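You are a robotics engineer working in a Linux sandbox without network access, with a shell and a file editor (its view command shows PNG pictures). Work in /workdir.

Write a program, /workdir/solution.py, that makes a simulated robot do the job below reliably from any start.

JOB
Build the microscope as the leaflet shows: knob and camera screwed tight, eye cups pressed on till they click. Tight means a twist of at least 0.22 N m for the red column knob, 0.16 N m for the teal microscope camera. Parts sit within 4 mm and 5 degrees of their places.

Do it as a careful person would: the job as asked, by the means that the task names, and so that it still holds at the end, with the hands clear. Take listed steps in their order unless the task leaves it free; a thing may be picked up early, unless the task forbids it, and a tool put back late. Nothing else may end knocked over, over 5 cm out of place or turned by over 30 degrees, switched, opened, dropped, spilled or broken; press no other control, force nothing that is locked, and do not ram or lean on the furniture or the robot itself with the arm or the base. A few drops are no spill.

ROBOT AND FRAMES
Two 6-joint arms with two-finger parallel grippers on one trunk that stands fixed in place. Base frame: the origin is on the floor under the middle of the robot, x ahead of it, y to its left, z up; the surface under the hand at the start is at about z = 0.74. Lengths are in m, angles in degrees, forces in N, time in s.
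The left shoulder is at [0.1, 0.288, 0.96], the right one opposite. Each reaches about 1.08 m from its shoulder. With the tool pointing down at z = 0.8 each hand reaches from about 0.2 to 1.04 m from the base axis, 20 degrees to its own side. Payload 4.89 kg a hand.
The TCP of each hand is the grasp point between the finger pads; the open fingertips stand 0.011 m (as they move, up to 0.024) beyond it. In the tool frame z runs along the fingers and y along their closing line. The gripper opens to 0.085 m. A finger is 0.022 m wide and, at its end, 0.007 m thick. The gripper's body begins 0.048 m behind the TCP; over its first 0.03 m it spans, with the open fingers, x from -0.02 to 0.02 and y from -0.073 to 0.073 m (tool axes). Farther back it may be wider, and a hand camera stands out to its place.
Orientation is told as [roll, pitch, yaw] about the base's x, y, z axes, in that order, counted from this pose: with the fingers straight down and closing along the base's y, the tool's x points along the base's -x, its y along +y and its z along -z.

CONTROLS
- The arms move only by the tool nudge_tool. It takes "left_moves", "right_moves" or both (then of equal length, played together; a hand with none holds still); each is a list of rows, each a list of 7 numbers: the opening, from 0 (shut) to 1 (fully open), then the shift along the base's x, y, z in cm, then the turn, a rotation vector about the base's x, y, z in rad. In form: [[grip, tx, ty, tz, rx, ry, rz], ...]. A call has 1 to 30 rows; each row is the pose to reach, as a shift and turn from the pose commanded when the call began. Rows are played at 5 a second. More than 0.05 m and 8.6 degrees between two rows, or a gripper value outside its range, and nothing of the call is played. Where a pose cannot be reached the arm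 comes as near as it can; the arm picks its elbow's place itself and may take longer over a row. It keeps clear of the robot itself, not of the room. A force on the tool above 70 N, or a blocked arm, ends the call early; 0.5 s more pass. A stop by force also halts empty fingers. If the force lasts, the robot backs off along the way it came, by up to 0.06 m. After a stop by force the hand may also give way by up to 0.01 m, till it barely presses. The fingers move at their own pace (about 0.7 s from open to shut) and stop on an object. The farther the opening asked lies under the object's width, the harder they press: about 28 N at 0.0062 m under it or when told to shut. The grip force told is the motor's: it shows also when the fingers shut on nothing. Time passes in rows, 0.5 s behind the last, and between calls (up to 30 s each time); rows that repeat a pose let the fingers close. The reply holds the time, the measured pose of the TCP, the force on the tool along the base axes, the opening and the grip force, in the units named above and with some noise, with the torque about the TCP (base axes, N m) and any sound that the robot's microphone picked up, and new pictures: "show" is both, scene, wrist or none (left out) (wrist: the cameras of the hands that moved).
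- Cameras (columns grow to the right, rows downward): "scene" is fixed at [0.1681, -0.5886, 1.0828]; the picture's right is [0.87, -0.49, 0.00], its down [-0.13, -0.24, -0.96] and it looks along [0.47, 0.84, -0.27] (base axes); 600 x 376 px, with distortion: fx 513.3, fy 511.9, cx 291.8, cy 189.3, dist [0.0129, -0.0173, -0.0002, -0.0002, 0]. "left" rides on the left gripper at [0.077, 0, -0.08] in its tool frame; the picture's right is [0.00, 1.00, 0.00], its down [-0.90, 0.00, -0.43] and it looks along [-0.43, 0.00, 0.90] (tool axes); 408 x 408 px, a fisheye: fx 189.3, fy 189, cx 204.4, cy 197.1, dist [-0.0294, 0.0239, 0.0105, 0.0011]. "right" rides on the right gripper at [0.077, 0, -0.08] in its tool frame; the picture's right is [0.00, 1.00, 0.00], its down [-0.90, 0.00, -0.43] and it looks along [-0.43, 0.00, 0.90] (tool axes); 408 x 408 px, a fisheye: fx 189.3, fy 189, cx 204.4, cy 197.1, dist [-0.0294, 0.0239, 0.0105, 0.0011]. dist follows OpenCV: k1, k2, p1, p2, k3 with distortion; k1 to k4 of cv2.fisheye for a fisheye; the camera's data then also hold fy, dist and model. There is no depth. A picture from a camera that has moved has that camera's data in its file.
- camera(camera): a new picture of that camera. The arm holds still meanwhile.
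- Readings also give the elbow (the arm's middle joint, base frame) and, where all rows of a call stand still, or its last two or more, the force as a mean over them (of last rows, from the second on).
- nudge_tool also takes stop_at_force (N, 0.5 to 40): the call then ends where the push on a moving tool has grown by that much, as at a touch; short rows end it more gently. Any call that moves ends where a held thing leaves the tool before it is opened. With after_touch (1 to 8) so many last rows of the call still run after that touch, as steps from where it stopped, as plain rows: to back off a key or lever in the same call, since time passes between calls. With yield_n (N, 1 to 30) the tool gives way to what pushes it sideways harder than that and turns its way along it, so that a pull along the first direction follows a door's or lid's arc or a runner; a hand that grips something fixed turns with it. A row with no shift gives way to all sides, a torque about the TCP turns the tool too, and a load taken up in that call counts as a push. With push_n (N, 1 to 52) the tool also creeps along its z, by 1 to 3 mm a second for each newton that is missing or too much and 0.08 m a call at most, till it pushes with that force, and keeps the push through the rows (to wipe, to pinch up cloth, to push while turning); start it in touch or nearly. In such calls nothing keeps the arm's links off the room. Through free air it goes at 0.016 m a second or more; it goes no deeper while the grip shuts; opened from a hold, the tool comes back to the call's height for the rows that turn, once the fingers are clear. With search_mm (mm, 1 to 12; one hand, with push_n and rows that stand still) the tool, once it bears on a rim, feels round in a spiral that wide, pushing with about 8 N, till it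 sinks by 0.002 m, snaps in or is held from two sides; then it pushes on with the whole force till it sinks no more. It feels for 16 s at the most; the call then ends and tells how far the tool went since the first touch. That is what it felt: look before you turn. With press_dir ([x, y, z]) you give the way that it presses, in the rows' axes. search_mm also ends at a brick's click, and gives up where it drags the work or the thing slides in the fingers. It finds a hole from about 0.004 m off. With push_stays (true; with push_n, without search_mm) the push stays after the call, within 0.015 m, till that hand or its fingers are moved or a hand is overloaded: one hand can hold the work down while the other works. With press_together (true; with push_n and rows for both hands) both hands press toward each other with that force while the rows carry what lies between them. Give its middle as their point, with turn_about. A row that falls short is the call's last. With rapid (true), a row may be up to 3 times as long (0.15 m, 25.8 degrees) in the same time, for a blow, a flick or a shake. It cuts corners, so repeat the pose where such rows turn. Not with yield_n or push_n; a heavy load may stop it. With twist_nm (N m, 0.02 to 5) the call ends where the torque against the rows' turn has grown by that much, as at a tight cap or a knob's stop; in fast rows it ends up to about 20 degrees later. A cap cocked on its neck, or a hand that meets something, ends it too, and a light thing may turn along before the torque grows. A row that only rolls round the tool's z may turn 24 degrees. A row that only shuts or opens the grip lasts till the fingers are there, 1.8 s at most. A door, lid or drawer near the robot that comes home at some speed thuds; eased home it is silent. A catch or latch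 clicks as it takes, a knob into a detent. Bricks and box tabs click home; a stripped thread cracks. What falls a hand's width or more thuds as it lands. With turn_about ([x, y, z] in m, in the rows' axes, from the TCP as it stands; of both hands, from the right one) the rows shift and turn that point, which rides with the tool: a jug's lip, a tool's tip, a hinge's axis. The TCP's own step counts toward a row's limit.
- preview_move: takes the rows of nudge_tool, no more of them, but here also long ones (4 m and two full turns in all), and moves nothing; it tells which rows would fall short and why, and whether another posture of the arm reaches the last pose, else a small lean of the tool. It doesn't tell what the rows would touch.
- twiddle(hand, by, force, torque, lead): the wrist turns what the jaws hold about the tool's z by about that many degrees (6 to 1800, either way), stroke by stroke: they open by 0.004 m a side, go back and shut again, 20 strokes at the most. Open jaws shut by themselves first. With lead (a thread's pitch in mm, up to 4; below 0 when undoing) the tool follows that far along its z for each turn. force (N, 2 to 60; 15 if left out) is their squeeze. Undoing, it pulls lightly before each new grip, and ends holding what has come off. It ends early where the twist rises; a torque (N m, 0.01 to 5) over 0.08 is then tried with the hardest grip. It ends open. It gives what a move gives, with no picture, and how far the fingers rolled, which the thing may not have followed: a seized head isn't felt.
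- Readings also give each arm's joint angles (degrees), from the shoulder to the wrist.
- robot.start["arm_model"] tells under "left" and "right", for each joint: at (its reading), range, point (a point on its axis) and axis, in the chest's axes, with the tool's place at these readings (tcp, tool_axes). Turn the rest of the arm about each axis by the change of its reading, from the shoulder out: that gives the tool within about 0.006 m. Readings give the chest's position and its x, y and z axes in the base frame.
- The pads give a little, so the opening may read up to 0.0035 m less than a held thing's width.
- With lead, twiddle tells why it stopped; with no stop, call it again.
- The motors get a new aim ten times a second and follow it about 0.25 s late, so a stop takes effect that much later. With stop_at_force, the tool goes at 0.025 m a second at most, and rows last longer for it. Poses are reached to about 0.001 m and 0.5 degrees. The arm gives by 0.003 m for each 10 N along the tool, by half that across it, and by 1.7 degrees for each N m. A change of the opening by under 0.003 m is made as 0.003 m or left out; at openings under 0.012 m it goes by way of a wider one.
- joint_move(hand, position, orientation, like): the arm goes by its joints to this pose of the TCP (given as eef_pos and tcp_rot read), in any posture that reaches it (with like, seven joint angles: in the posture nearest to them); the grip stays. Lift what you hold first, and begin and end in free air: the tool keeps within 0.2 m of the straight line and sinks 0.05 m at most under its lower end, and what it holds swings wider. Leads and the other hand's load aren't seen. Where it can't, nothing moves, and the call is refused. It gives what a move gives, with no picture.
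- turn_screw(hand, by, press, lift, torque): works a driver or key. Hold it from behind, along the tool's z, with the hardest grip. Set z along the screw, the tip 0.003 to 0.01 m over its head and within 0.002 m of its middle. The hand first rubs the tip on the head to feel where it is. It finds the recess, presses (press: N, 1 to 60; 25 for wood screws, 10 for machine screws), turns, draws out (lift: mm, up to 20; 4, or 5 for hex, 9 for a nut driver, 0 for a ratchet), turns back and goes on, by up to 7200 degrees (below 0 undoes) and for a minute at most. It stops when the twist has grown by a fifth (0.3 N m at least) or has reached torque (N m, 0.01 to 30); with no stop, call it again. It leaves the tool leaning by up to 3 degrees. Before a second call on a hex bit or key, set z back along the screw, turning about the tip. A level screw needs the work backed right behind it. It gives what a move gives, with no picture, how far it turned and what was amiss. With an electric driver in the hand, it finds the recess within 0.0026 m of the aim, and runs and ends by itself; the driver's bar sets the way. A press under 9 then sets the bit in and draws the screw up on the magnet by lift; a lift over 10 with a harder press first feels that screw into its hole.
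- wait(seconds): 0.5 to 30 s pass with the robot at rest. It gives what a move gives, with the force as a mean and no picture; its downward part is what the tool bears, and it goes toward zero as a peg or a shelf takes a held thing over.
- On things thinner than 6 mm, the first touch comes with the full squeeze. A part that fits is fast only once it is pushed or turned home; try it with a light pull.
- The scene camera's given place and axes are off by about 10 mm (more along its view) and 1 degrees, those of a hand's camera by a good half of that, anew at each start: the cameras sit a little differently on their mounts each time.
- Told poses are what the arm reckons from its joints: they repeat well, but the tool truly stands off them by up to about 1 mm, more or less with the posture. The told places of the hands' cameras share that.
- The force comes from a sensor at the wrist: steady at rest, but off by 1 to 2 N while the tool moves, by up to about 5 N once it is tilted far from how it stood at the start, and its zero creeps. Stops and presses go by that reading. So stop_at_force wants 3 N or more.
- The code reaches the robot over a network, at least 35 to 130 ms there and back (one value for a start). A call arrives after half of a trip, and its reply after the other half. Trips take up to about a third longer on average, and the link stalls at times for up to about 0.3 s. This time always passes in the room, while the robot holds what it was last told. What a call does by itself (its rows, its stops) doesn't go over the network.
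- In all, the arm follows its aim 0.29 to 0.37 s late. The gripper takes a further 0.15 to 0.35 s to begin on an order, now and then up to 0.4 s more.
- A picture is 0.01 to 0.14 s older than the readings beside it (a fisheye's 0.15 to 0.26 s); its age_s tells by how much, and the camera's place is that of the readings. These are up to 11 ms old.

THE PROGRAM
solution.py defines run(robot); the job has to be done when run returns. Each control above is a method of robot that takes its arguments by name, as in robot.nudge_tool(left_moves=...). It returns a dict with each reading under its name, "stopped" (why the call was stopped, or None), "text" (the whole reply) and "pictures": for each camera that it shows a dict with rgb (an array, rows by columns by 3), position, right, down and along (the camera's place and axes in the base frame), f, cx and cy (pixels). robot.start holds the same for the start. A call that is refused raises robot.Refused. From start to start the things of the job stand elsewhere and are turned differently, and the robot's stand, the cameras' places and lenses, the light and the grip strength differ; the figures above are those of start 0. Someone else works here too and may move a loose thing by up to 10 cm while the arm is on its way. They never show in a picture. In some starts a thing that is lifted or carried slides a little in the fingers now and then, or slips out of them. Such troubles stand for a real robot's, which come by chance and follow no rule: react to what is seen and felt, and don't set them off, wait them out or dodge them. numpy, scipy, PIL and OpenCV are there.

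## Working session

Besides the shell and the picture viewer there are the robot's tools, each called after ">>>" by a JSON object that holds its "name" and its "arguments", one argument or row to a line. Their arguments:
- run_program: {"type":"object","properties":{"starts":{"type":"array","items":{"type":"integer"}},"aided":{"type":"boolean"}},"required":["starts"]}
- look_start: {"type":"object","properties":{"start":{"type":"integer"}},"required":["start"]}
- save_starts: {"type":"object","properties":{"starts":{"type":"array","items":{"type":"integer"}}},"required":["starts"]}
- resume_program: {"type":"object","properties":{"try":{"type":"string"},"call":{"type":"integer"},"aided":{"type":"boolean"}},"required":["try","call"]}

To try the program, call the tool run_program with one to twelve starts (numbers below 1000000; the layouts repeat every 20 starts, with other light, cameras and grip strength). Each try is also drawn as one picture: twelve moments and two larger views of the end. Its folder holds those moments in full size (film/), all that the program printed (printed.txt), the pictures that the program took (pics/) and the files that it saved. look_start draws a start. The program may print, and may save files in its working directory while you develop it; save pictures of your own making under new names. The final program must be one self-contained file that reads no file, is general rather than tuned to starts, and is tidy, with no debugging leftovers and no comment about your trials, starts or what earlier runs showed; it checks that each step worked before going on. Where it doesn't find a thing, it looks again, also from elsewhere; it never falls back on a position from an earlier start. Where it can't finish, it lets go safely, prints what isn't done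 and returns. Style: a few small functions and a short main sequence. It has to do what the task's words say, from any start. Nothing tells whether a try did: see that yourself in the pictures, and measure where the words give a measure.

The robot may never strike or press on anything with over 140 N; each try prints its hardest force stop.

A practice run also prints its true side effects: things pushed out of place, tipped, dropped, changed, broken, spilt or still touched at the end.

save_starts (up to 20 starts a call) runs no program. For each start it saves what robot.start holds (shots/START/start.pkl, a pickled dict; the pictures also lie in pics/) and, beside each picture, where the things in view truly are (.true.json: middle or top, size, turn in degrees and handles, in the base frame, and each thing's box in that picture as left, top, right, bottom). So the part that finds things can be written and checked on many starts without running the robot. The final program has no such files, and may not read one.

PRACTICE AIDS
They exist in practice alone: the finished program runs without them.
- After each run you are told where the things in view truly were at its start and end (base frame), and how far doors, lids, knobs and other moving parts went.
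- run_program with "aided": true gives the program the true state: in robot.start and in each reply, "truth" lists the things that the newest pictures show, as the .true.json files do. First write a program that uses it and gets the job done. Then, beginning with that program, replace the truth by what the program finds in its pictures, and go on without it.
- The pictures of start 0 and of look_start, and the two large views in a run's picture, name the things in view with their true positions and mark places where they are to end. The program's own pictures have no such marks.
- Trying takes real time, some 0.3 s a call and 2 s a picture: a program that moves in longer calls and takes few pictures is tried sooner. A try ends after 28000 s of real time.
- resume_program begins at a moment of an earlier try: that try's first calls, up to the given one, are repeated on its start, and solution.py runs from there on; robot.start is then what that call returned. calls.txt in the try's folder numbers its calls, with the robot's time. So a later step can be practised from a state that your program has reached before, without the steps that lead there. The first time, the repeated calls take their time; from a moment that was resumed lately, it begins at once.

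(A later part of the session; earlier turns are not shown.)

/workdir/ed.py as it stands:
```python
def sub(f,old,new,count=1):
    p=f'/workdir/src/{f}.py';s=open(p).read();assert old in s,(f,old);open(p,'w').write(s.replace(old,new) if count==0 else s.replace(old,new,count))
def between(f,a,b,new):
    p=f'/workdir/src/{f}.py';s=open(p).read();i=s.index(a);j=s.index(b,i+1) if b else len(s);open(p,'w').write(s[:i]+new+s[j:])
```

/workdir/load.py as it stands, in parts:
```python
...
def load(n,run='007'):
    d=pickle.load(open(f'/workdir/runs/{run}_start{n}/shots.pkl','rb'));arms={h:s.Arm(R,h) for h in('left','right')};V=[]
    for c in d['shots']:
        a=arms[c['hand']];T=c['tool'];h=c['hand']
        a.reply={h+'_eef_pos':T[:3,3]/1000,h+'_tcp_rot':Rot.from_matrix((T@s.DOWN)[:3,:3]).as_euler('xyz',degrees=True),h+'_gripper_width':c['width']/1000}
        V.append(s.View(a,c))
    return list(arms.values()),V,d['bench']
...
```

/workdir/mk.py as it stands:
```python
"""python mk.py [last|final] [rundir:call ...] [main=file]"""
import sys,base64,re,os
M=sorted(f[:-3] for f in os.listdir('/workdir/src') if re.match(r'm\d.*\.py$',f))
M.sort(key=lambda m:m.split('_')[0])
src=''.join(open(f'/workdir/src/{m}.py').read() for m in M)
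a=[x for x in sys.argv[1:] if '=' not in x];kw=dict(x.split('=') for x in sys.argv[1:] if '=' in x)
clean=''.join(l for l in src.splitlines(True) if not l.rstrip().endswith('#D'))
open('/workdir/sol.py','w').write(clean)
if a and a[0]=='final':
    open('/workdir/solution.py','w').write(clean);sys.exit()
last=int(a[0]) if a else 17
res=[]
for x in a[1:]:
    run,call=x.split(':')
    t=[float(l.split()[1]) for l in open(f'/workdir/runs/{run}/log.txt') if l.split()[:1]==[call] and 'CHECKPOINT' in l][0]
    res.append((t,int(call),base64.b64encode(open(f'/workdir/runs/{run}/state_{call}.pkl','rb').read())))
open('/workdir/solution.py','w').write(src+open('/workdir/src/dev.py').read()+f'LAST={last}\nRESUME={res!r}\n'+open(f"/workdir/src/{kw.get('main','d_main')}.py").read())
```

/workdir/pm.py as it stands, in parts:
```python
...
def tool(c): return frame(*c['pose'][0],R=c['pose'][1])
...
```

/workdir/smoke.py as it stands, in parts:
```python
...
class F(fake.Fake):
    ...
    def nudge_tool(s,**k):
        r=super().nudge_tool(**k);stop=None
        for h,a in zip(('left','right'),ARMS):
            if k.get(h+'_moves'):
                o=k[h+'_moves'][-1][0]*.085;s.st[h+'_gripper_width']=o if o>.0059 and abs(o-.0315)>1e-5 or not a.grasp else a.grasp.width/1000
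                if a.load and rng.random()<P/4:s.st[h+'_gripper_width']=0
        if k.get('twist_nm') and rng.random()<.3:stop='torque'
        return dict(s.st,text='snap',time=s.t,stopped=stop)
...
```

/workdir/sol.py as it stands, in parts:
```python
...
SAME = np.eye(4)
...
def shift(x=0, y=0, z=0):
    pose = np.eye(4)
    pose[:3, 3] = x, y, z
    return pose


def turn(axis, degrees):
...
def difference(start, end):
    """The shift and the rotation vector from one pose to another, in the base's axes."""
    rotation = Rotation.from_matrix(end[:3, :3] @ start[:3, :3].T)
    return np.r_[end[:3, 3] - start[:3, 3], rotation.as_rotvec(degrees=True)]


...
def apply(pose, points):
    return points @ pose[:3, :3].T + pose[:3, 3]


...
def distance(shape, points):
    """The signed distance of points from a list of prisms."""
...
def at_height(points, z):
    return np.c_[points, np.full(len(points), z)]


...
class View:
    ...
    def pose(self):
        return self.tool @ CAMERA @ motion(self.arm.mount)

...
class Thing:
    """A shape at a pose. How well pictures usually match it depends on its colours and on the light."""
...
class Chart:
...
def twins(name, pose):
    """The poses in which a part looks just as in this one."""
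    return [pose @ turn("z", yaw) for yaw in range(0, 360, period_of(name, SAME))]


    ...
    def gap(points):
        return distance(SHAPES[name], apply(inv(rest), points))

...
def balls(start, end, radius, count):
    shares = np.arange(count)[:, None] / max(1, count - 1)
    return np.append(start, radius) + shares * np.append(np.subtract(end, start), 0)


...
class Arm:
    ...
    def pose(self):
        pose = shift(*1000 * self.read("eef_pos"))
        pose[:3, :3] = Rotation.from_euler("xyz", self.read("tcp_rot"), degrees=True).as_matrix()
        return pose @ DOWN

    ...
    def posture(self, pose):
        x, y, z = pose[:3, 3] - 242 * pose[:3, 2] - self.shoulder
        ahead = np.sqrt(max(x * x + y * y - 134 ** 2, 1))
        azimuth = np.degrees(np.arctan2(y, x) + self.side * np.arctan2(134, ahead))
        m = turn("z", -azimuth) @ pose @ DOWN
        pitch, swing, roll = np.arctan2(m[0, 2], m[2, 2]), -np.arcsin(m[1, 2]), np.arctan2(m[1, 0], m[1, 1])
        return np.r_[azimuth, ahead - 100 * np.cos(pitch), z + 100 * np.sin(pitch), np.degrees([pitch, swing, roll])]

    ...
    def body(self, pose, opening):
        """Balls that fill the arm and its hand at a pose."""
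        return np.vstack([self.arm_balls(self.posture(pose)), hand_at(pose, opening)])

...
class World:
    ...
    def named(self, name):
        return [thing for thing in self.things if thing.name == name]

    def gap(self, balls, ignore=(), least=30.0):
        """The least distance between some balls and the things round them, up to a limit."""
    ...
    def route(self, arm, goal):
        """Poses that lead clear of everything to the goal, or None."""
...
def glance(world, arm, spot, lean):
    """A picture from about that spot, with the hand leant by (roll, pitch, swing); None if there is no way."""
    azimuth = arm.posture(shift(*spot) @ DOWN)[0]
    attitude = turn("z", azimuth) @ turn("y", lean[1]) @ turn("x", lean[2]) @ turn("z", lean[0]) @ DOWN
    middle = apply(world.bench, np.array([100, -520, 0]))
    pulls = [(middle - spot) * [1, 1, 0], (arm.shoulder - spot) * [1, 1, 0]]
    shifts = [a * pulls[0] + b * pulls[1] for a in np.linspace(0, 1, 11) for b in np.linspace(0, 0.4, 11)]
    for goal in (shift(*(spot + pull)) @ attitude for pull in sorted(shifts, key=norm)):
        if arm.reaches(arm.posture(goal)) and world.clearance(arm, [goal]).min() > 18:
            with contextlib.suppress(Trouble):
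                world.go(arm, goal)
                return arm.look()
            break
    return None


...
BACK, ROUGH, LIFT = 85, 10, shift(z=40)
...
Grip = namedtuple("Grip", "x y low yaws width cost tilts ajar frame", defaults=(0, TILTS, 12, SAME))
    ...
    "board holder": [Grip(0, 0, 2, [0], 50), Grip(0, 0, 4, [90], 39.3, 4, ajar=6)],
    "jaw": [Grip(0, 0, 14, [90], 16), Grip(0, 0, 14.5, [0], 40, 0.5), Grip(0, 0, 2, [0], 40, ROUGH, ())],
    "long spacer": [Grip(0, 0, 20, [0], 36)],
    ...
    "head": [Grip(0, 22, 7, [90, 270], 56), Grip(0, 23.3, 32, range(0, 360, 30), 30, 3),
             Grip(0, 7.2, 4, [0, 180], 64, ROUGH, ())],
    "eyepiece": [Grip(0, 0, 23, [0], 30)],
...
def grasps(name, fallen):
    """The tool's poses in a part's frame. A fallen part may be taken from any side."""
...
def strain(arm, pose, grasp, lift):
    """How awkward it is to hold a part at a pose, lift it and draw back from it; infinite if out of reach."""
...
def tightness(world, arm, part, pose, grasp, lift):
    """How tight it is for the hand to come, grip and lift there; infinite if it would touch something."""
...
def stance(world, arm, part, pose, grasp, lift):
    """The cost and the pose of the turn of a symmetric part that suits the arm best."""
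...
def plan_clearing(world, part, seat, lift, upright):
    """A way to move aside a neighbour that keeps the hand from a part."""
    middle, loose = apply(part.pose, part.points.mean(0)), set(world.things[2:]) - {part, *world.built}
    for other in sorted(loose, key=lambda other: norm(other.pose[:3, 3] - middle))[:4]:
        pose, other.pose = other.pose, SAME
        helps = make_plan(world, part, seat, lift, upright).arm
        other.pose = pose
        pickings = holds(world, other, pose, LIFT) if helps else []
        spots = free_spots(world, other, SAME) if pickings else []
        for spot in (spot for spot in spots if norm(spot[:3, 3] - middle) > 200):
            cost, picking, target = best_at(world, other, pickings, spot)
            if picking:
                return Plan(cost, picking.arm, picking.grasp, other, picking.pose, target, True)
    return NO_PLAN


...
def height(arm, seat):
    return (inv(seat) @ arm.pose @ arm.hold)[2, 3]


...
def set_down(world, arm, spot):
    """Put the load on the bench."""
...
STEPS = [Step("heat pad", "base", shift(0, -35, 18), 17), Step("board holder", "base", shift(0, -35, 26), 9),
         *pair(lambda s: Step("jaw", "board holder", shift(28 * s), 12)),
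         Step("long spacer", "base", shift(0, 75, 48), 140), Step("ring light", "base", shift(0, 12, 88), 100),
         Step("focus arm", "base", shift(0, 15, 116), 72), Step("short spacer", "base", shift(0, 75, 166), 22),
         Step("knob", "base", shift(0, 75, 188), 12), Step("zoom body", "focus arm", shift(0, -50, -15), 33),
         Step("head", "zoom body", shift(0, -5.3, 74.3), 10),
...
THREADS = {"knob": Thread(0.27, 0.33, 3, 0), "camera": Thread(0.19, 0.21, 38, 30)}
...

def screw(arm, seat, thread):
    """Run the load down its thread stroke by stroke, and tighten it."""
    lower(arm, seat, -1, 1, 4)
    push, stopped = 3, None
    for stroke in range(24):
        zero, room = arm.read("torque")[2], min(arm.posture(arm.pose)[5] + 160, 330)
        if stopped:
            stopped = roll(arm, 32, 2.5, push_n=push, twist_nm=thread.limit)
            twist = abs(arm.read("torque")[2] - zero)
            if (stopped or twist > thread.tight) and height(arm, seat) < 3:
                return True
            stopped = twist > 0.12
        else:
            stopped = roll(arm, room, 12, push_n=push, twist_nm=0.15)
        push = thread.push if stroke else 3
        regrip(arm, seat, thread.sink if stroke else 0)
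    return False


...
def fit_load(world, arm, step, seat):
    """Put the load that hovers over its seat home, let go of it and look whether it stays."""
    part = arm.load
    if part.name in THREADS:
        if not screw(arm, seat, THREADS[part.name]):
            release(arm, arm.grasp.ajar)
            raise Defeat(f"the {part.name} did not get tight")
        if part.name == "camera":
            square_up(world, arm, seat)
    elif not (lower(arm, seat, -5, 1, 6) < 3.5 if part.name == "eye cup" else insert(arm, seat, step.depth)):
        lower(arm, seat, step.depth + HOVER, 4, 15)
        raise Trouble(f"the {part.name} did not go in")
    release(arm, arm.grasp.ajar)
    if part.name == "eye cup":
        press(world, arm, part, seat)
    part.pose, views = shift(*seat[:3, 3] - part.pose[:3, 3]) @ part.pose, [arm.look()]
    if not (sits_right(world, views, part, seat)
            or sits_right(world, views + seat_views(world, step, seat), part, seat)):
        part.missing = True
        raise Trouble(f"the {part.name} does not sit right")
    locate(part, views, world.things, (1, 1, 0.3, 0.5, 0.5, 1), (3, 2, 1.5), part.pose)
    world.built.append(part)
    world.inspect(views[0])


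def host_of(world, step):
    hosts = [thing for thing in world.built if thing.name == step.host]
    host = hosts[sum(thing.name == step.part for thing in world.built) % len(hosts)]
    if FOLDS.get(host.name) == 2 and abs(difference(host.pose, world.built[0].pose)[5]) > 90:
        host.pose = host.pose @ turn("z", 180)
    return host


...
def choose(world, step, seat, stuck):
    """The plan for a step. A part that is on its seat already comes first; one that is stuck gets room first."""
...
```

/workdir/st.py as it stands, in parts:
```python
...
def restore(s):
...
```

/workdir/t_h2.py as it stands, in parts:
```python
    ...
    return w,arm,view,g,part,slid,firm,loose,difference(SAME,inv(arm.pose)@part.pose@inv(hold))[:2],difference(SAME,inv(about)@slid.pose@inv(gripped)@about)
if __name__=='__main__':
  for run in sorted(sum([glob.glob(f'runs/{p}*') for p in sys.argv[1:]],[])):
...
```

View /workdir/runs/037_start505/film.png

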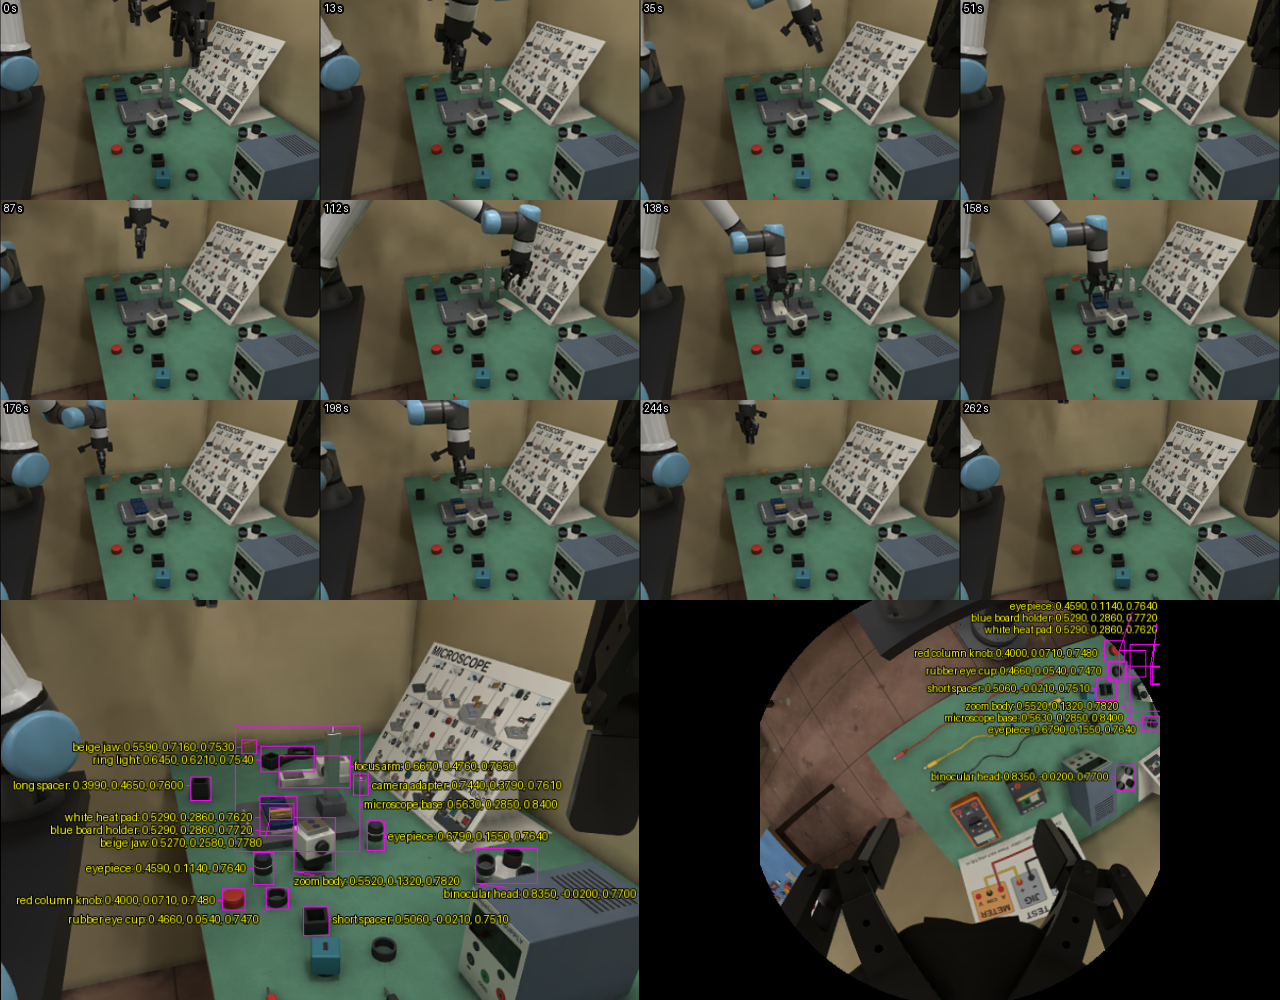

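View /workdir/runs/037_start506/film.png

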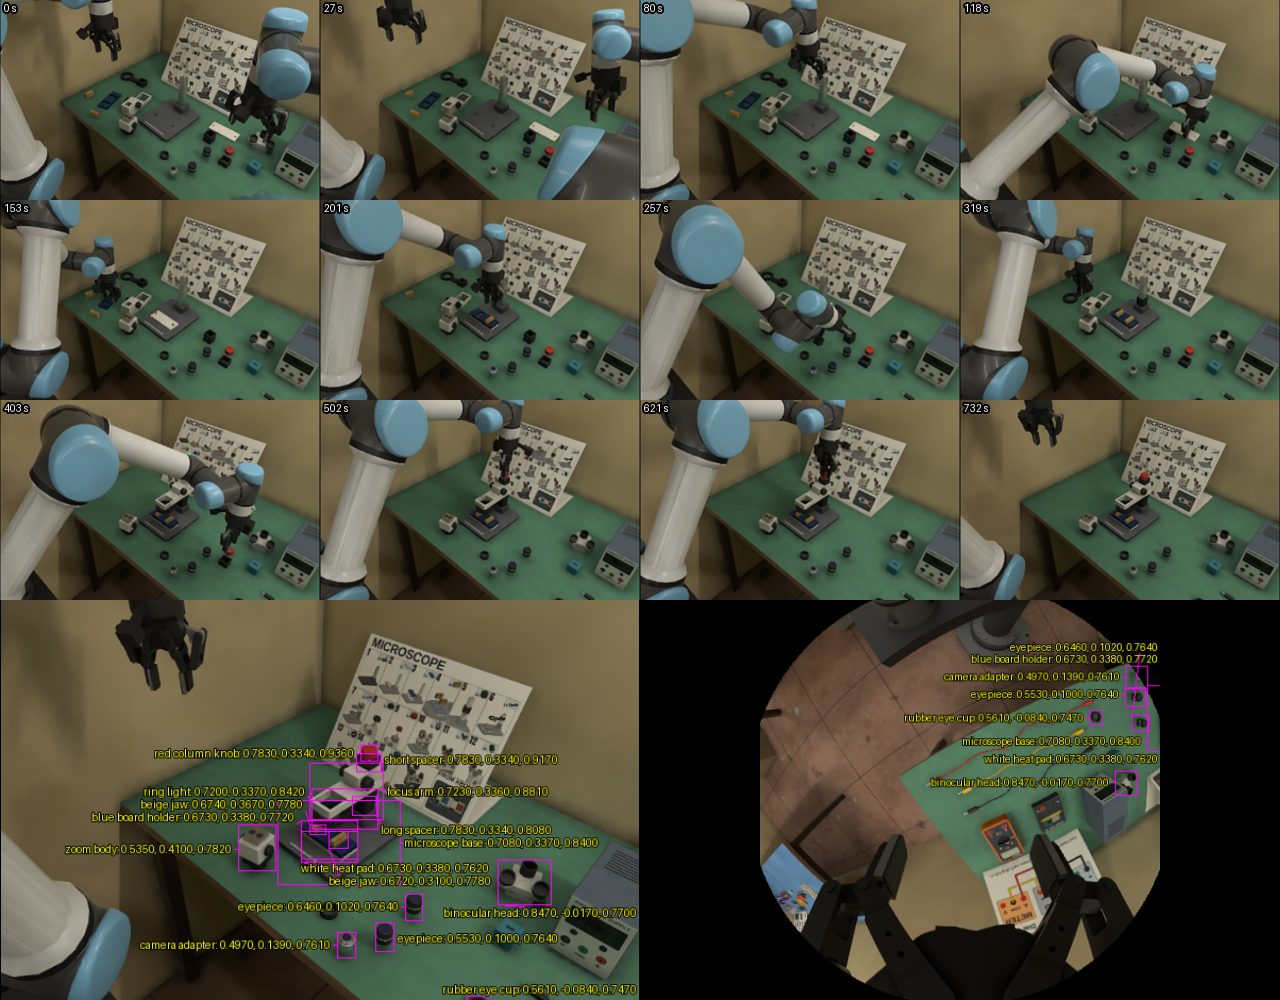

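```bash
cd /workdir && awk 'NR>=190{printf "%s:%.1f ", $1, $2-p; if(NR%20==0)print ""} {p=$2}' runs/037_start506/calls.txt; echo; ls runs/037_start506/pics | tail -30 | tr '\n' ' '; grep -h -E "stroke|tighten" runs/036_start434/log.txt runs/036_start428/log.txt runs/031_start406/log.txt| cut -c1-200
```

```text
190:1.7 191:1.6 192:3.8 193:0.1 194:1.5 195:1.6 196:1.8 197:3.3 198:2.2 199:1.1 200:3.3 
201:1.2 202:2.6 203:5.3 204:2.7 205:1.1 206:3.4 207:1.1 208:2.0 209:5.3 210:1.5 211:1.2 212:3.3 213:1.2 214:1.7 215:5.4 216:2.0 217:1.2 218:3.3 219:1.1 220:1.8 
221:5.3 222:1.8 223:1.1 224:3.4 225:1.1 226:1.7 227:5.4 228:1.7 229:1.2 230:3.3 231:1.2 232:1.7 233:5.6 234:1.5 235:1.1 236:3.4 237:1.1 238:1.8 239:5.3 240:1.8 
241:1.1 242:3.3 243:1.2 244:2.4 245:5.3 246:2.2 247:1.1 248:3.4 249:1.1 250:1.7 251:2.0 252:1.6 253:1.1 254:1.7 255:1.2 256:1.7 257:1.1 258:1.7 259:1.1 260:1.0 
261:1.1 262:1.7 263:1.1 264:1.5 265:1.2 266:0.9 267:1.1 268:1.8 269:1.0 270:1.7 271:1.2 272:0.9 273:1.2 274:1.7 275:1.0 276:1.8 277:1.1 278:1.0 279:1.1 280:2.6 
281:1.0 282:1.7 283:1.2 284:0.9 285:1.1 286:1.8 287:1.0 288:1.8 289:1.1 290:0.9 291:1.2 292:2.3 293:1.1 294:1.7 295:1.1 296:1.0 297:1.1 298:1.8 299:1.0 300:1.5 
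301:1.2 302:0.9 303:1.1 304:2.4 305:1.0 306:1.8 307:1.1 308:1.0 309:1.1 310:1.8 311:0.9 312:1.6 313:1.1 314:1.0 315:1.1 316:1.7 317:1.0 318:1.8 319:1.1 320:0.9 
321:1.2 322:1.7 323:1.0 324:1.8 325:1.1 326:1.0 327:1.1 328:1.7 329:1.0 330:1.8 331:1.1 332:1.0 333:1.1 334:1.7 335:1.0 336:1.8 337:1.1 338:1.0 339:1.1 340:2.4 
341:1.5 342:2.0 343:4.8 
160_left.json 160_left.png 167_left.json 167_left.png 175_left.json 175_left.png 178_left.json 178_left.png 186_left.json 186_left.png 193_left.json 193_left.png 196_left.json 196_left.png 202_left.json 202_left.png 209_left.json 209_left.png 211_left.json 211_left.png 213_left.json 213_left.png 215_left.json 215_left.png 219_left.json 219_left.png 221_left.json 221_left.png 227_left.json 227_left.png  202  505.9 stroke [-0.56 -0.20 7.10] -160.50 [-4.80 -0.50 3.50 0.21 0.09 0.03] 34.10 
 208  520.6 stroke [-0.34 0.05 6.32] -160.09 [-1.80 0.00 3.40 0.01 -0.23 0.02] 34.10 
 214  534.8 stroke [0.09 0.08 5.22] -160.27 [-1.20 -0.20 3.40 0.02 -0.15 0.04] 33.60 
 220  549.4 stroke [-0.65 -0.03 4.82] -159.96 [-4.10 -3.00 1.50 -0.09 -0.25 0.03] 33.60 
 226  564.3 stroke [0.29 0.10 3.82] -160.05 [-1.50 0.40 2.90 0.00 -0.14 0.03] 33.60 
 232  578.5 stroke [-0.73 0.06 2.52] -159.88 [-1.30 0.00 3.20 -0.03 -0.18 0.03] 33.60 
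 238  593.2 stroke [0.13 0.41 1.13] -160.07 [-1.20 0.60 2.60 0.13 -0.18 0.03] 33.60 
 244  607.4 stroke [-0.75 -0.09 -0.07] -159.52 [-1.30 -0.20 0.90 0.18 -0.19 0.03] 33.60 
 250  621.4 stroke [-0.70 0.31 -1.37] -141.06 [-1.10 -0.10 1.00 0.12 -0.20 -0.18] 33.60 stopped in row 22 (left hand): the torque grew by the amount
 256  635.6 tighten 0.10 0.83 106.78 [-1.40 0.20 2.40 -0.05 -0.04 -0.10] 33.60 stopped in row 10 (left hand): the torque grew by the amount
 396  942.3 stroke [-1.21 -0.86 4.64] -159.90 [-1.20 1.50 2.80 -0.06 -0.20 0.02] 37.90 
 402  956.5 stroke [0.22 -0.05 3.82] -160.32 [-1.70 1.50 3.00 0.11 -0.20 0.03] 37.90 
 408  971.5 stroke [0.42 -1.20 -12.08] -159.92 [-5.20 1.60 33.10 -0.13 -0.12 0.07] 43.20 
 414  986.7 stroke [1.15 -0.88 -12.59] -99.44 [-4.80 -0.20 2.50 0.14 -0.07 -0.05] 43.70 stopped in row 20 (left hand): the torque grew by the amount
 420  999.6 tighten 0.02 -6.08 48.98 [-6.90 -0.90 38.20 -0.32 0.09 0.04] 39.60 
 426 1014.4 stroke [1.01 -0.64 -13.78] -159.93 [-7.60 -1.00 36.10 -0.30 -0.01 0.08] 43.90 
 432 1027.2 stroke [0.65 -0.31 -5.18] 41.51 [-3.40 0.60 2.10 -0.07 -0.02 -0.02] 38.40 stopped in row 8 (left hand): the torque grew by the amount 
 438 1037.1 tighten 0.02 -4.68 123.61 [-1.60 1.00 2.00 -0.05 -0.05 -0.02] 38.40 stopped in row 5 (left hand): the torque grew by the amount 
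 208  524.8 stroke [-0.10 -1.19 11.00] -160.09 [-3.40 1.20 3.00 0.07 0.11 -0.01] 33.60 
 214  539.9 stroke [-1.10 0.31 10.32] -159.66 [-3.20 2.00 2.40 -0.09 0.07 0.03] 33.60 
 220  555.0 stroke [-0.68 0.35 9.02] -159.86 [-2.80 1.30 1.80 -0.01 0.04 0.03] 33.60 
 226  569.7 stroke [-1.20 0.18 7.93] -159.64 [-3.40 1.20 3.40 0.31 0.15 0.02] 33.60 
 232  584.6 stroke [-0.85 0.38 7.33] -159.64 [0.10 -0.40 2.70 0.22 0.08 0.03] 33.20 
 238  599.3 stroke [-1.41 0.12 5.73] -159.80 [0.80 -0.20 1.30 0.26 0.09 0.01] 33.20 
 244  614.4 stroke [-0.72 0.26 4.73] -159.57 [-3.40 0.90 1.90 0.39 0.21 0.01] 33.20 
 250  629.2 stroke [-1.61 0.25 3.24] -160.06 [1.30 -0.30 3.30 0.22 0.10 0.03] 33.20 
 256  643.9 stroke [-1.44 0.22 1.65] -160.00 [-1.20 -3.30 3.30 0.25 0.10 0.09] 33.20 
 262  656.0 stroke [-1.48 0.06 1.34] 58.48 [-0.30 0.60 1.70 -0.16 -0.14 -0.15] 33.20 stopped in row 5 (left hand): the torque grew by the amount 
 268  668.0 tighten 0.23 1.44 130.64 [0.50 0.00 0.50 -0.11 0.02 -0.23] 33.20 stopped in row 9 (left hand): the torque grew by the amount 
 412 1017.7 stroke [-0.54 -0.01 4.33] -160.05 [-1.30 -2.20 3.10 -0.23 0.24 0.01] 38.00 
 418 1033.0 stroke [-0.08 0.14 3.81] -160.41 [-0.80 -0.40 3.80 0.02 0.16 0.01] 38.00 
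 424 1047.9 stroke [-0.34 -0.46 -2.70] -160.04 [-5.30 0.20 37.90 -0.31 0.38 0.04] 38.00 
 430 1063.7 stroke [-0.01 -0.25 -3.40] -159.79 [-2.10 1.90 37.20 -0.22 0.57 0.03] 38.00 
 436 1079.9 stroke [0.18 -0.61 -4.40] -160.03 [-6.70 0.80 37.30 -0.32 0.42 0.03] 38.40 
 442 1093.8 stroke [1.01 -0.60 -3.40] 0.63 [-2.90 0.30 3.20 -0.01 0.13 -0.02] 38.00 stopped in row 12 (left hand): the torque grew by the amount
 448 1105.7 tighten 0.03 -3.39 81.55 [-2.80 0.00 3.40 0.02 0.15 -0.03] 38.40 stopped in row 5 (left hand): the torque grew by the amount 
 209  517.4 stroke [0.61 -0.69 7.20] -159.93 [-1.10 0.70 3.80 -0.21 -0.13 0.06] 33.50 
 215  532.8 stroke [-0.23 -0.43 6.42] -159.79 [-2.50 -1.20 3.00 -0.06 0.07 0.04] 33.50 
 221  547.4 stroke [-0.24 -0.49 5.72] -159.57 [-0.20 1.10 1.60 -0.24 -0.05 0.05] 33.50 
 227  561.5 stroke [-0.50 -0.47 4.12] -159.94 [0.90 -3.30 0.70 -0.12 0.06 0.05] 33.50 
 233  575.5 stroke [-0.91 -0.43 2.33] -159.83 [0.10 -2.80 4.30 -0.20 0.04 0.06] 33.50 
 239  589.9 stroke [-0.68 -0.40 0.53] -160.39 [0.10 -3.40 3.70 -0.11 -0.03 0.07] 33.50 
 245  605.1 stroke [-0.45 -0.44 -0.37] -160.45 [3.80 -2.50 2.00 -0.29 0.05 0.05] 33.30 
 251  620.7 stroke [-0.43 -0.38 -0.57] -159.99 [-2.20 -0.30 3.20 -0.41 -0.01 0.05] 33.30 
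 257  634.9 stroke [0.25 -0.69 0.13] -49.17 [1.70 0.30 -0.70 -0.09 0.17 -0.11] 33.50 stopped in row 15 (left hand): the torque grew by the amount
 263  648.3 tighten 0.31 0.73 110.87 [0.80 0.80 -0.70 -0.08 -0.01 -0.26] 33.50 stopped in row 9 (left hand): the torque grew by the amount 
 387  966.6 stroke [-0.96 -1.77 2.45] -160.18 [2.30 2.20 4.60 -0.05 0.01 0.05] 38.00 
 393  983.7 stroke [-0.87 -0.19 2.25] -159.86 [-3.40 0.70 1.60 -0.11 0.46 0.05] 38.00 
 399 1000.8 stroke [0.89 -1.18 -6.46] -159.77 [-2.40 1.30 38.80 -0.56 0.54 0.05] 38.70 
 405 1017.4 stroke [0.96 -1.20 -7.26] -160.28 [-4.10 0.20 36.70 -0.63 0.47 0.01] 38.50 
 411 1034.3 stroke [0.94 -0.70 -7.57] -132.94 [0.20 1.80 1.80 -0.19 0.19 0.00] 38.50 stopped in row 23 (left hand): the torque grew by the amount
 417 1047.2 tighten 0.01 -4.27 129.89 [-0.70 -0.20 0.00 -0.17 0.28 0.01] 37.50 stopped in row 4 (left hand): the torque grew by the amount 
```

```bash
cd /workdir && export OMP_NUM_THREADS=1 OPENBLAS_NUM_THREADS=1 && cp solution.py /workdir/final_037.py && cat > t_w.py <<'E'
from st import *
W=pickle.load(open('worlds.pkl','rb'))
w=restore(W[5])
print(w.bench)
for t in w.things:print(t.name,t.pose[:3,3], apply(inv(w.bench),t.pose[:3,3]))
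jaws=w.named('jaw');j=min(jaws,key=lambda j:norm(j.pose[:2,3]-[503,657]))
print(difference(SAME,j.pose))
j.pose=shift(559,716,740)@turn('z',difference(SAME,j.pose)[5]+2)
print(inv(w.bench)@j.pose, apply(inv(w.bench)@j.pose,j.points)[:,1].max())
def why(balls):
    o=[]
    for t in w.room+w.things:
        if t is j:continue
        d=distance(t.shape,apply(inv(t.pose),balls[:,:3]))-balls[:,3]
        if d.min()<3:o.append((t.name,round(float(d.min()),1),float(balls[d.argmin(),3])))
    return o
arm=w.arms[0]
for g in grasps('jaw',False):
  for P in twins('jaw',j.pose):
    s=strain(arm,P,g,LIFT);T=P@g.tool
    if s<np.inf:print(round(s,1),g.width,g.tilt,arm.posture(T).round(),why(arm.body(T,g.ajar)),tightness(w,arm,j,P,g,LIFT))
E
python t_w.py
cat > solution.py <<'E'
import numpy as np
def run(robot):
    print(robot.start["text"])
    r = robot.nudge_tool(left_moves=[[0, 0, 0, 0, 0, 0, -np.radians(a)] for a in np.linspace(0, 32, 14)[1:]], push_n=3, twist_nm=0.33)
    print(r["text"])
    print(r["stopped"])
E
```

```text
[[  1.   0.   0. 340.]
 [  0.   1.   0. 740.]
 [  0.   0.   1. 740.]
 [  0.   0.   0.   1.]]
leaflet [890. 310. 740.] [ 550. -430.    0.]
power supply [ 738. -216.  740.] [ 398. -956.    0.]
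base [563. 285. 740.] [ 223. -455.    0.]
heat pad [745. 279. 740.] [ 405. -461.    0.]
board holder [489. 468. 740.] [ 149. -272.    0.]
jaw [428. 556. 740.] [  88. -184.    0.]
jaw [503. 657. 740.] [163. -83.   0.]
long spacer [399. 465. 740.] [  59. -275.    0.]
ring light [645. 621. 740.] [ 305. -119.    0.]
focus arm [667. 476. 740.] [ 327. -264.    0.]
short spacer [506. -21. 740.] [ 166. -761.    0.]
zoom body [552. 132. 740.] [ 212. -608.    0.]
head [835. -20. 740.] [ 495. -760.    0.]
eyepiece [459. 114. 740.] [ 119. -626.    0.]
eyepiece [679. 155. 740.] [ 339. -585.    0.]
adapter [744. 379. 740.] [ 404. -361.    0.]
knob [400.  71. 740.] [  60. -669.    0.]
eye cup [466.  54. 740.] [ 126. -686.    0.]
[503. 657. 740.   0.   0. -64.]
[[  0.47   0.88   0.   219.  ]
 [ -0.88   0.47   0.   -24.  ]
 [  0.     0.     1.     0.  ]
 [  0.     0.     0.     1.  ]] -9.701947738303373
0.0 16 0 [ 44. 465.  60.   0.  -0. -16.] [('walls', -75.0, 20.0)] inf
1.2 16 0 [ 44. 465.  60.   0.  -0. 164.] [('walls', -75.0, 20.0)] inf
0.0 16 10 [ 43. 512.  75.  10.   3. -15.] [('walls', -101.4, 20.0)] inf
1.2 16 10 [ 45. 419.  42. -10.  -3. 163.] [('walls', -51.5, 20.0)] inf
0.0 16 -10 [ 45. 419.  42. -10.  -3. -17.] [('walls', -51.5, 20.0)] inf
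1.2 16 -10 [ 43. 512.  75.  10.   3. 165.] [('walls', -101.4, 20.0)] inf
0.0 16 20 [ 42. 561.  81.  19.   5. -13.] [('walls', -127.7, 20.0)] inf
1.2 16 20 [ 47. 378.  16. -19.  -6. 162.] [('walls', -29.3, 20.0)] inf
0.0 16 -20 [ 47. 378.  16. -19.  -6. -18.] [('walls', -29.3, 20.0)] inf
1.2 16 -20 [ 42. 561.  81.  19.   5. 167.] [('walls', -127.7, 20.0)] inf
0.0 16 30 [ 41. 610.  79.  29.   6. -11.] [('walls', -153.2, 20.0)] inf
1.2 16 30 [ 49. 342. -17. -28. -10. 162.] [('walls', -19.9, 11.0)] inf
0.0 16 -30 [ 49. 342. -17. -28. -10. -18.] [('walls', -19.9, 11.0)] inf
0.0 16 40 [ 40. 658.  69.  39.   8. -10.] [('walls', -169.8, 20.0)] inf
1.2 16 40 [ 51. 312. -56. -38. -14. 162.] [('walls', -13.2, 11.0)] inf
0.0 16 -40 [ 51. 312. -56. -38. -14. -18.] [('walls', -13.2, 11.0)] inf
0.0 16 50 [ 40. 703.  50.  49.   9.  -8.] [('walls', -193.6, 54.0)] inf
1.2 16 50 [  53.  289. -100.  -47.  -19.  164.] [('walls', -9.0, 11.0)] inf
0.0 16 -50 [  53.  289. -100.  -47.  -19.  -16.] [('walls', -9.0, 11.0)] inf
0.5 40 0 [  44.  465.   59.    0.   -0. -106.] [('walls', -75.0, 20.0)] inf
0.2 40 0 [ 44. 465.  59.   0.  -0.  74.] [('walls', -75.0, 20.0)] inf
0.5 40 10 [  40.  464.   53.   -2.   10. -102.] [('walls', -52.3, 20.0)] inf
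0.2 40 10 [ 48. 469.  63.   4.  -9.  69.] [('walls', -102.4, 20.0)] inf
0.6 40 -10 [  48.  469.   63.    4.   -9. -111.] [('walls', -102.4, 20.0)] inf
0.3 40 -10 [ 40. 464.  53.  -2.  10.  78.] [('walls', -48.3, 20.0)] inf
0.4 40 20 [ 35. 467.  42.  -3.  20. -98.] [('walls', -31.9, 20.0)] inf
0.2 40 20 [ 52. 477.  62.   9. -18.  64.] [('walls', -129.7, 20.0)] inf
0.6 40 -20 [  52.  477.   62.    9.  -18. -116.] [('walls', -129.7, 20.0)] inf
0.3 40 -20 [ 35. 467.  42.  -3.  20.  82.] [('walls', -21.8, 20.0)] inf
0.4 40 30 [ 31. 473.  26.  -2.  30. -94.] [('walls', -10.4, 20.0)] inf
0.2 40 30 [ 56. 489.  55.  15. -26.  58.] [('walls', -156.7, 20.0)] inf
0.7 40 -30 [  56.  489.   55.   15.  -26. -122.] [('walls', -156.7, 20.0)] inf
0.4 40 -30 [ 31. 473.  26.  -2.  30.  86.] [('walls', 0.3, 3.5)] inf
0.4 40 40 [ 27. 481.   5.   0.  40. -89.] [('walls', 0.9, 3.5)] inf
0.1 40 40 [ 59. 504.  44.  23. -33.  52.] [('walls', -186.5, 49.0)] inf
0.8 40 -40 [  59.  504.   44.   23.  -33. -128.] [('walls', -186.5, 49.0)] inf
0.4 40 -40 [ 27. 481.   5.   0.  40.  91.] [('walls', 0.9, 3.5)] inf
0.3 40 50 [ 24. 490. -19.   4.  50. -84.] [('walls', 1.7, 3.5)] inf
0.1 40 50 [ 62. 524.  28.  33. -40.  44.] [('walls', -204.0, 54.0)] inf
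0.9 40 -50 [  62.  524.   28.   33.  -40. -136.] [('walls', -204.0, 54.0)] inf
0.5 40 -50 [ 24. 490. -19.   4.  50.  96.] [('walls', 1.7, 3.5), ('ring light', -6.7, 20.0)] inf
```

>>> {"name": "resume_program", "arguments": {
  "try": "037_start506",
  "call": 256
}}

```text
start 506: the program ran to its end; ended at 615 s after 1 calls; force stops 0; side effects: ms knob is still touched; picture: runs/038_start506/film.png
truly, at the start (base frame, m): microscope base middle [0.708, 0.337, 0.84], turned -92.0 degrees; white heat pad middle [0.81, 0.126, 0.744], turned -86.0 degrees; blue board holder middle [0.609, 0.626, 0.746], turned -164.0 degrees; beige jaw middle [0.566, 0.728, 0.752], turned -95.0 degrees; beige jaw middle [0.497, 0.591, 0.752], turned -166.0 degrees; long spacer middle [0.729, 0.145, 0.76], turned -94.0 degrees; ring light middle [0.808, 0.677, 0.754], turned -177.0 degrees; focus arm middle [0.676, 0.511, 0.765], turned 99.0 degrees; short spacer middle [0.672, 0.038, 0.751], turned -89.0 degrees; zoom body middle [0.535, 0.41, 0.782], turned -80.0 degrees; binocular head middle [0.847, -0.017, 0.77], turned -76.0 degrees; eyepiece middle [0.646, 0.102, 0.764], turned 10.0 degrees; eyepiece middle [0.553, 0.1, 0.764], turned 58.0 degrees; camera adapter middle [0.497, 0.139, 0.761], turned 146.0 degrees; red column knob middle [0.732, 0.054, 0.748], turned 98.0 degrees; rubber eye cup middle [0.561, -0.084, 0.747], turned -101.0 degrees
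truly, at the end (base frame, m): microscope base middle [0.708, 0.337, 0.84], turned -92.0 degrees; white heat pad middle [0.673, 0.338, 0.762], turned 88.0 degrees; blue board holder middle [0.673, 0.338, 0.772], turned -92.0 degrees; beige jaw middle [0.674, 0.367, 0.778], turned -92.0 degrees; beige jaw middle [0.672, 0.31, 0.778], turned 87.0 degrees; long spacer middle [0.783, 0.334, 0.808], turned -92.0 degrees; ring light middle [0.72, 0.337, 0.842], turned -92.0 degrees; focus arm middle [0.723, 0.336, 0.881], turned -92.0 degrees; short spacer middle [0.783, 0.334, 0.917], turned -2.0 degrees; zoom body middle [0.535, 0.41, 0.782], turned -80.0 degrees; binocular head middle [0.847, -0.017, 0.77], turned -76.0 degrees; eyepiece middle [0.646, 0.102, 0.764], turned 10.0 degrees; eyepiece middle [0.553, 0.1, 0.764], turned 58.0 degrees; camera adapter middle [0.497, 0.139, 0.761], turned 146.0 degrees; red column knob middle [0.783, 0.334, 0.936], turned -93.0 degrees; rubber eye cup middle [0.561, -0.084, 0.747], turned -101.0 degrees
time: 613.5
left_eef_pos: [0.7832, 0.3349, 0.9577]
left_tcp_rot: [-0.5, -1.2, 160.4]
left_ft_force: [-1.1, -2.0, 0.6]
left_mean force: [-1.02, -1.09, 0.27]
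left_torque: [-0.09, -0.05, 0.01]
left_gripper_width: 0.0336
left_grip_force: 42.8
left_joint angles: [-3.6, 34.9, 0.0, 70.9, 105.0, 91.0, 156.8]
left_elbow: [0.303, 0.4278, 1.3079]
right_eef_pos: [0.4483, -0.4889, 1.1579]
right_tcp_rot: [-0.1, 0.0, -30.2]
right_ft_force: [0.7, -0.1, 0.3]
right_mean force: [0.59, -0.12, 0.1]
right_torque: [0.02, 0.12, -0.01]
right_gripper_width: 0.0852
right_grip_force: 0.0
right_joint angles: [-29.9, -16.4, 0.0, 101.7, 85.3, 90.1, 0.3]
right_elbow: [-0.0401, -0.354, 1.3681]
left joints allow a turn about the tool's z of: [330.0, -10.0]
chest position: [0.0001, 0.0, 0.9599]
chest axes: [[1.0, 0.0, 0.0], [0.0, 1.0, 0.0001], [0.0, -0.0001, 1.0]]
time: 614.5
left_eef_pos: [0.7832, 0.3349, 0.9577]
left_tcp_rot: [-0.6, -1.1, 159.3]
left_ft_force: [-1.9, 0.2, -0.1]
left_torque: [-0.03, -0.21, -0.3]
left_gripper_width: 0.0336
left_grip_force: 43.0
left_joint angles: [-3.6, 34.9, 0.0, 71.1, 105.2, 91.0, 155.7]
left_elbow: [0.3029, 0.4281, 1.3091]
right_eef_pos: [0.4483, -0.4889, 1.1579]
right_tcp_rot: [-0.1, 0.0, -30.2]
right_ft_force: [0.9, -0.2, 0.2]
right_torque: [0.02, 0.14, -0.01]
right_gripper_width: 0.0852
right_grip_force: 0.0
right_joint angles: [-29.9, -16.4, 0.0, 101.7, 85.3, 90.1, 0.3]
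right_elbow: [-0.0401, -0.354, 1.3681]
left joints allow a turn about the tool's z of: [330.0, -10.0]
chest position: [0.0001, 0.0001, 0.9599]
chest axes: [[1.0, 0.0, 0.0], [0.0, 1.0, 0.0], [0.0, 0.0, 1.0]]
stopped in row 3 (left hand): the torque grew by the amount asked; the commanded pose is now the measured one
stopped in row 3 (left hand): the torque grew by the amount asked; the commanded pose is now the measured one
```

```bash
cd /workdir && export OMP_NUM_THREADS=1 OPENBLAS_NUM_THREADS=1 && python - <<'E'
from ed import *
sub('m6_task','def screw(arm, seat, thread):','def screw(arm, seat, depth, thread):')
sub('m6_task','and height(arm, seat) < 3:\n','and height(arm, seat) < depth / 2:\n')
sub('m6_task','screw(arm, seat, THREADS[part.name])','screw(arm, seat, step.depth, THREADS[part.name])')
E
python mk.py final; cat > t_mc.py <<'E'
from st import *
import time
W=pickle.load(open('worlds.pkl','rb'))
def can(w,p):
    for g in grasps(p.name,False):
        for arm in w.arms:
            if stance(w,arm,p,p.pose,g,LIFT)[0]<np.inf:return True
    return False
out=[];tot=0
if __name__=='__main__':
  for n in range(int(sys.argv[1]),20,2):
    rng=np.random.default_rng(n);w=restore(W[n])
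    for step in STEPS:
        T=host_of(w,step).pose@step.seat
        c=[p for p in w.named(step.part) if p not in w.built]
        if not c:
            p=Thing(step.part,T);w.things.append(p);w.built.append(p);continue
        p=c[0];old=p.pose;k=0;mid=apply(old,p.points.mean(0))
        for _ in range(60):
            a=rng.uniform(0,360);P=shift(*rng.uniform(50,100)*turn('z',a)[:3,0])@shift(*mid)@turn('z',rng.uniform(-20,20))@shift(*-mid)@old
            pts=apply(P,p.points);loc=apply(inv(w.bench),pts)
            if loc[:,0].min()<5 or w.gap(at_height(pts,0),[p,w.room[0]])<8:continue
            p.pose=P;tot+=1;k+=1
            if not can(w,p):
                keep=w.things;w.things=w.things[:2]+w.built+[p];alone=can(w,p);w.things=keep
                print(n,p.name,'neighbour' if alone else 'HARD',loc.mean(0)[:2].round(),round(-loc[:,1].max()),round(difference(w.bench,P)[5]),flush=True)
                out.append((n,len(w.built),w.things.index(p),P,alone))
            if k>=6:break
        p.pose=T;w.built.append(p)
  print('total',tot,len(out));pickle.dump(out,open(f'/tmp/mc{sys.argv[1]}.pkl','wb'))
E
time (timeout 500 python t_mc.py 0 > /tmp/m0.txt & timeout 500 python t_mc.py 1 > /tmp/m1.txt; wait); cat /tmp/m0.txt /tmp/m1.txt
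```

```text
10 heat pad neighbour [ 314. -710.] 647 -80
12 heat pad neighbour [ 335. -733.] 671 79
12 ring light HARD [398. -87.] 22 139
12 ring light HARD [336. -78.] 15 134
16 heat pad HARD [ 410. -698.] 636 -84
16 heat pad HARD [ 409. -696.] 633 -73
16 heat pad HARD [ 414. -573.] 512 -88
16 heat pad HARD [ 441. -708.] 645 -103
16 short spacer neighbour [ 325. -867.] 844 -34
18 heat pad neighbour [ 329. -565.] 502 -76
total 908 10
3 head HARD [ 527. -876.] 837 -177
7 head HARD [ 555. -763.] 714 155
7 head HARD [ 540. -806.] 756 148
11 jaw HARD [129. -26.] 10 125
17 jaw HARD [424. -53.] 40 -71
19 heat pad HARD [ 454. -658.] 597 -84
19 heat pad HARD [ 599. -680.] 616 -66
19 heat pad HARD [ 553. -779.] 718 -83
19 heat pad HARD [ 621. -752.] 690 -78
19 heat pad HARD [ 470. -661.] 597 -66
19 heat pad HARD [ 486. -753.] 690 -77
19 short spacer neighbour [ 219. -743.] 724 -94
total 910 12
real	0m57.643s
user	1m41.283s
sys	0m1.214s
```

```bash
cd /workdir && export OMP_NUM_THREADS=1 OPENBLAS_NUM_THREADS=1 && cat > t_mc2.py <<'E'
from st import *
import sol
W=pickle.load(open('worlds.pkl','rb'))
C=[c for f in '01' for c in pickle.load(open(f'/tmp/mc{f}.pkl','rb'))]
def case(n,nb,i,P):
    w=restore(W[n])
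    for step in STEPS[:nb-1]:
        T=host_of(w,step).pose@step.seat
        c=[p for p in w.named(step.part) if p not in w.built]
        p=c[0] if c else Thing(step.part,T)
        if not c:w.things.append(p)
        p.pose=T;w.built.append(p)
    p=w.things[i];p.pose=P;return w,p
C.append((5,4,6,shift(559,716,740)@turn('z',-62),False))
def why(w,j,balls):
    o=[]
    for t in w.room+w.things:
        if t is j:continue
        d=distance(t.shape,apply(inv(t.pose),balls[:,:3]))-balls[:,3]
        o.append((round(float(d.min()),1),t.name,float(balls[d.argmin(),3]))) if t.name!='bench' or d.min()<1 else 0
    return min(o)
if __name__=='__main__':
  for n,nb,i,P,alone in C:
    w,p=case(n,nb,i,P)
    if alone or p.name=='heat pad':continue
    R=[]
    for arm in w.arms:
      for g in grasps(p.name,False):
        for Q in twins(p.name,P):
            s=strain(arm,Q,g,LIFT)
            if s<np.inf:R.append((why(w,p,arm.body(Q@g.tool,g.ajar)),g.width,g.tilt,arm.name))
    print(n,p.name,P[:3,3].round(),len(R),sorted(R,reverse=True)[:4])
E
python t_mc2.py
```

```text
12 ring light [1121. -198.  740.] 3 [((-21.5, 'base', 54.0), 40, -30, 'right'), ((-36.4, 'base', 54.0), 40, -40, 'right'), ((-40.6, 'base', 54.0), 40, -50, 'right')]
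12 ring light [1084. -147.  740.] 4 [((-14.0, 'base', 54.0), 40, -30, 'right'), ((-31.0, 'base', 54.0), 40, -50, 'right'), ((-35.9, 'base', 54.0), 40, -40, 'right'), ((-39.2, 'base', 54.0), 28.2, -40, 'right')]
3 head [ 908. -152.  740.] 75 [((0.6, 'power supply', 11.0), 30, 0, 'right'), ((-1.3, 'power supply', 13.0), 30, 0, 'right'), ((-4.1, 'power supply', 20.0), 30, 0, 'right'), ((-4.3, 'power supply', 20.0), 30, 0, 'right')]
7 head [1101.   30.  740.] 0 []
7 head [1086.  -14.  740.] 0 []
11 jaw [477. 766. 740.] 40 [((0.4, 'walls', 3.5), 40, 50, 'left'), ((0.4, 'walls', 3.5), 40, -50, 'left'), ((-0.3, 'walls', 3.5), 40, 40, 'left'), ((-0.3, 'walls', 3.5), 40, -40, 'left')]
17 jaw [916. 635. 740.] 22 [((-30.0, 'walls', 20.0), 40, 20, 'left'), ((-30.0, 'walls', 20.0), 40, -20, 'left'), ((-49.1, 'walls', 20.0), 16, -50, 'left'), ((-55.0, 'walls', 20.0), 16, -40, 'left')]
5 jaw [559. 716. 740.] 41 [((1.7, 'walls', 3.5), 40, 50, 'left'), ((0.9, 'walls', 3.5), 40, 40, 'left'), ((0.9, 'walls', 3.5), 40, -40, 'left'), ((0.3, 'walls', 3.5), 40, -30, 'left')]
```

```bash
cd /workdir && export OMP_NUM_THREADS=1 OPENBLAS_NUM_THREADS=1 && python - <<'E'
from ed import *
sub('m5_plan','''    "jaw": [Grip(0, 0, 14, [90], 16), Grip(0, 0, 14.5, [0], 40, 0.5), Grip(0, 0, 2, [0], 40, ROUGH, ())],''',
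'''    "jaw": [Grip(0, 0, 14, [90], 16), Grip(0, 0, 14.5, [0], 40, 0.5), Grip(0, 0, 14.5, [0], 40, 6, ajar=5),
            Grip(0, 0, 2, [0], 40, ROUGH, ())],''')
sub('m5_plan','''             Grip(0, 7.2, 4, [0, 180], 64, ROUGH, ())],''',
'''             Grip(0, 23.3, 32, range(15, 360, 30), 30, 8, ajar=5), Grip(0, 7.2, 4, [0, 180], 64, ROUGH, ())],''')
sub('m7_main','''        with contextlib.suppress(Trouble):
            if arm.load:
                set_down(world, arm, arm.source)
        with contextlib.suppress(Trouble):''','''        with contextlib.suppress(Trouble, world.robot.Refused):
            if arm.load:
                set_down(world, arm, arm.source)
        with contextlib.suppress(Trouble, world.robot.Refused):''')
E
python mk.py final; cat > t_mc3.py <<'E'
from t_mc2 import *
import time
for n,nb,i,P,alone in C[int(sys.argv[1])::2]:
    w,p=case(n,nb,i,P);step=STEPS[nb-1];t=time.time()
    if p.name=='heat pad' or n==7:continue
    for q in w.named(p.name):
        if q is not p and q not in w.built:w.things.remove(q)
    try:
        pl=choose(w,step,host_of(w,step).pose@step.seat,False)
        goal=pl.source@pl.grasp.tool@shift(z=-BACK);pl.arm.opening=pl.grasp.ajar
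        print(n,p.name,'->',pl.part.name,round(pl.cost,1),pl.arm.name,pl.ferry,pl.grasp.width,pl.grasp.ajar,pl.grasp.tilt,'route',bool(w.route(pl.arm,goal)),round(time.time()-t),flush=True)
    except Defeat as e:print(n,p.name,e,round(time.time()-t),flush=True)
E
(timeout 400 python t_mc3.py 0 & timeout 400 python t_mc3.py 1; wait)
```

```text
12 ring light the ring light is out of reach 5
12 ring light the ring light is out of reach 5
16 short spacer -> head 6.6 left True 30 42 -30 route True 5
11 jaw the jaw is out of reach 6
19 short spacer -> eyepiece 0.0 left True 30 42 0 route True 2
3 head the head is out of reach 19
17 jaw the jaw is out of reach 5
5 jaw -> jaw 19.3 left True 40 45 50 route True 3
```

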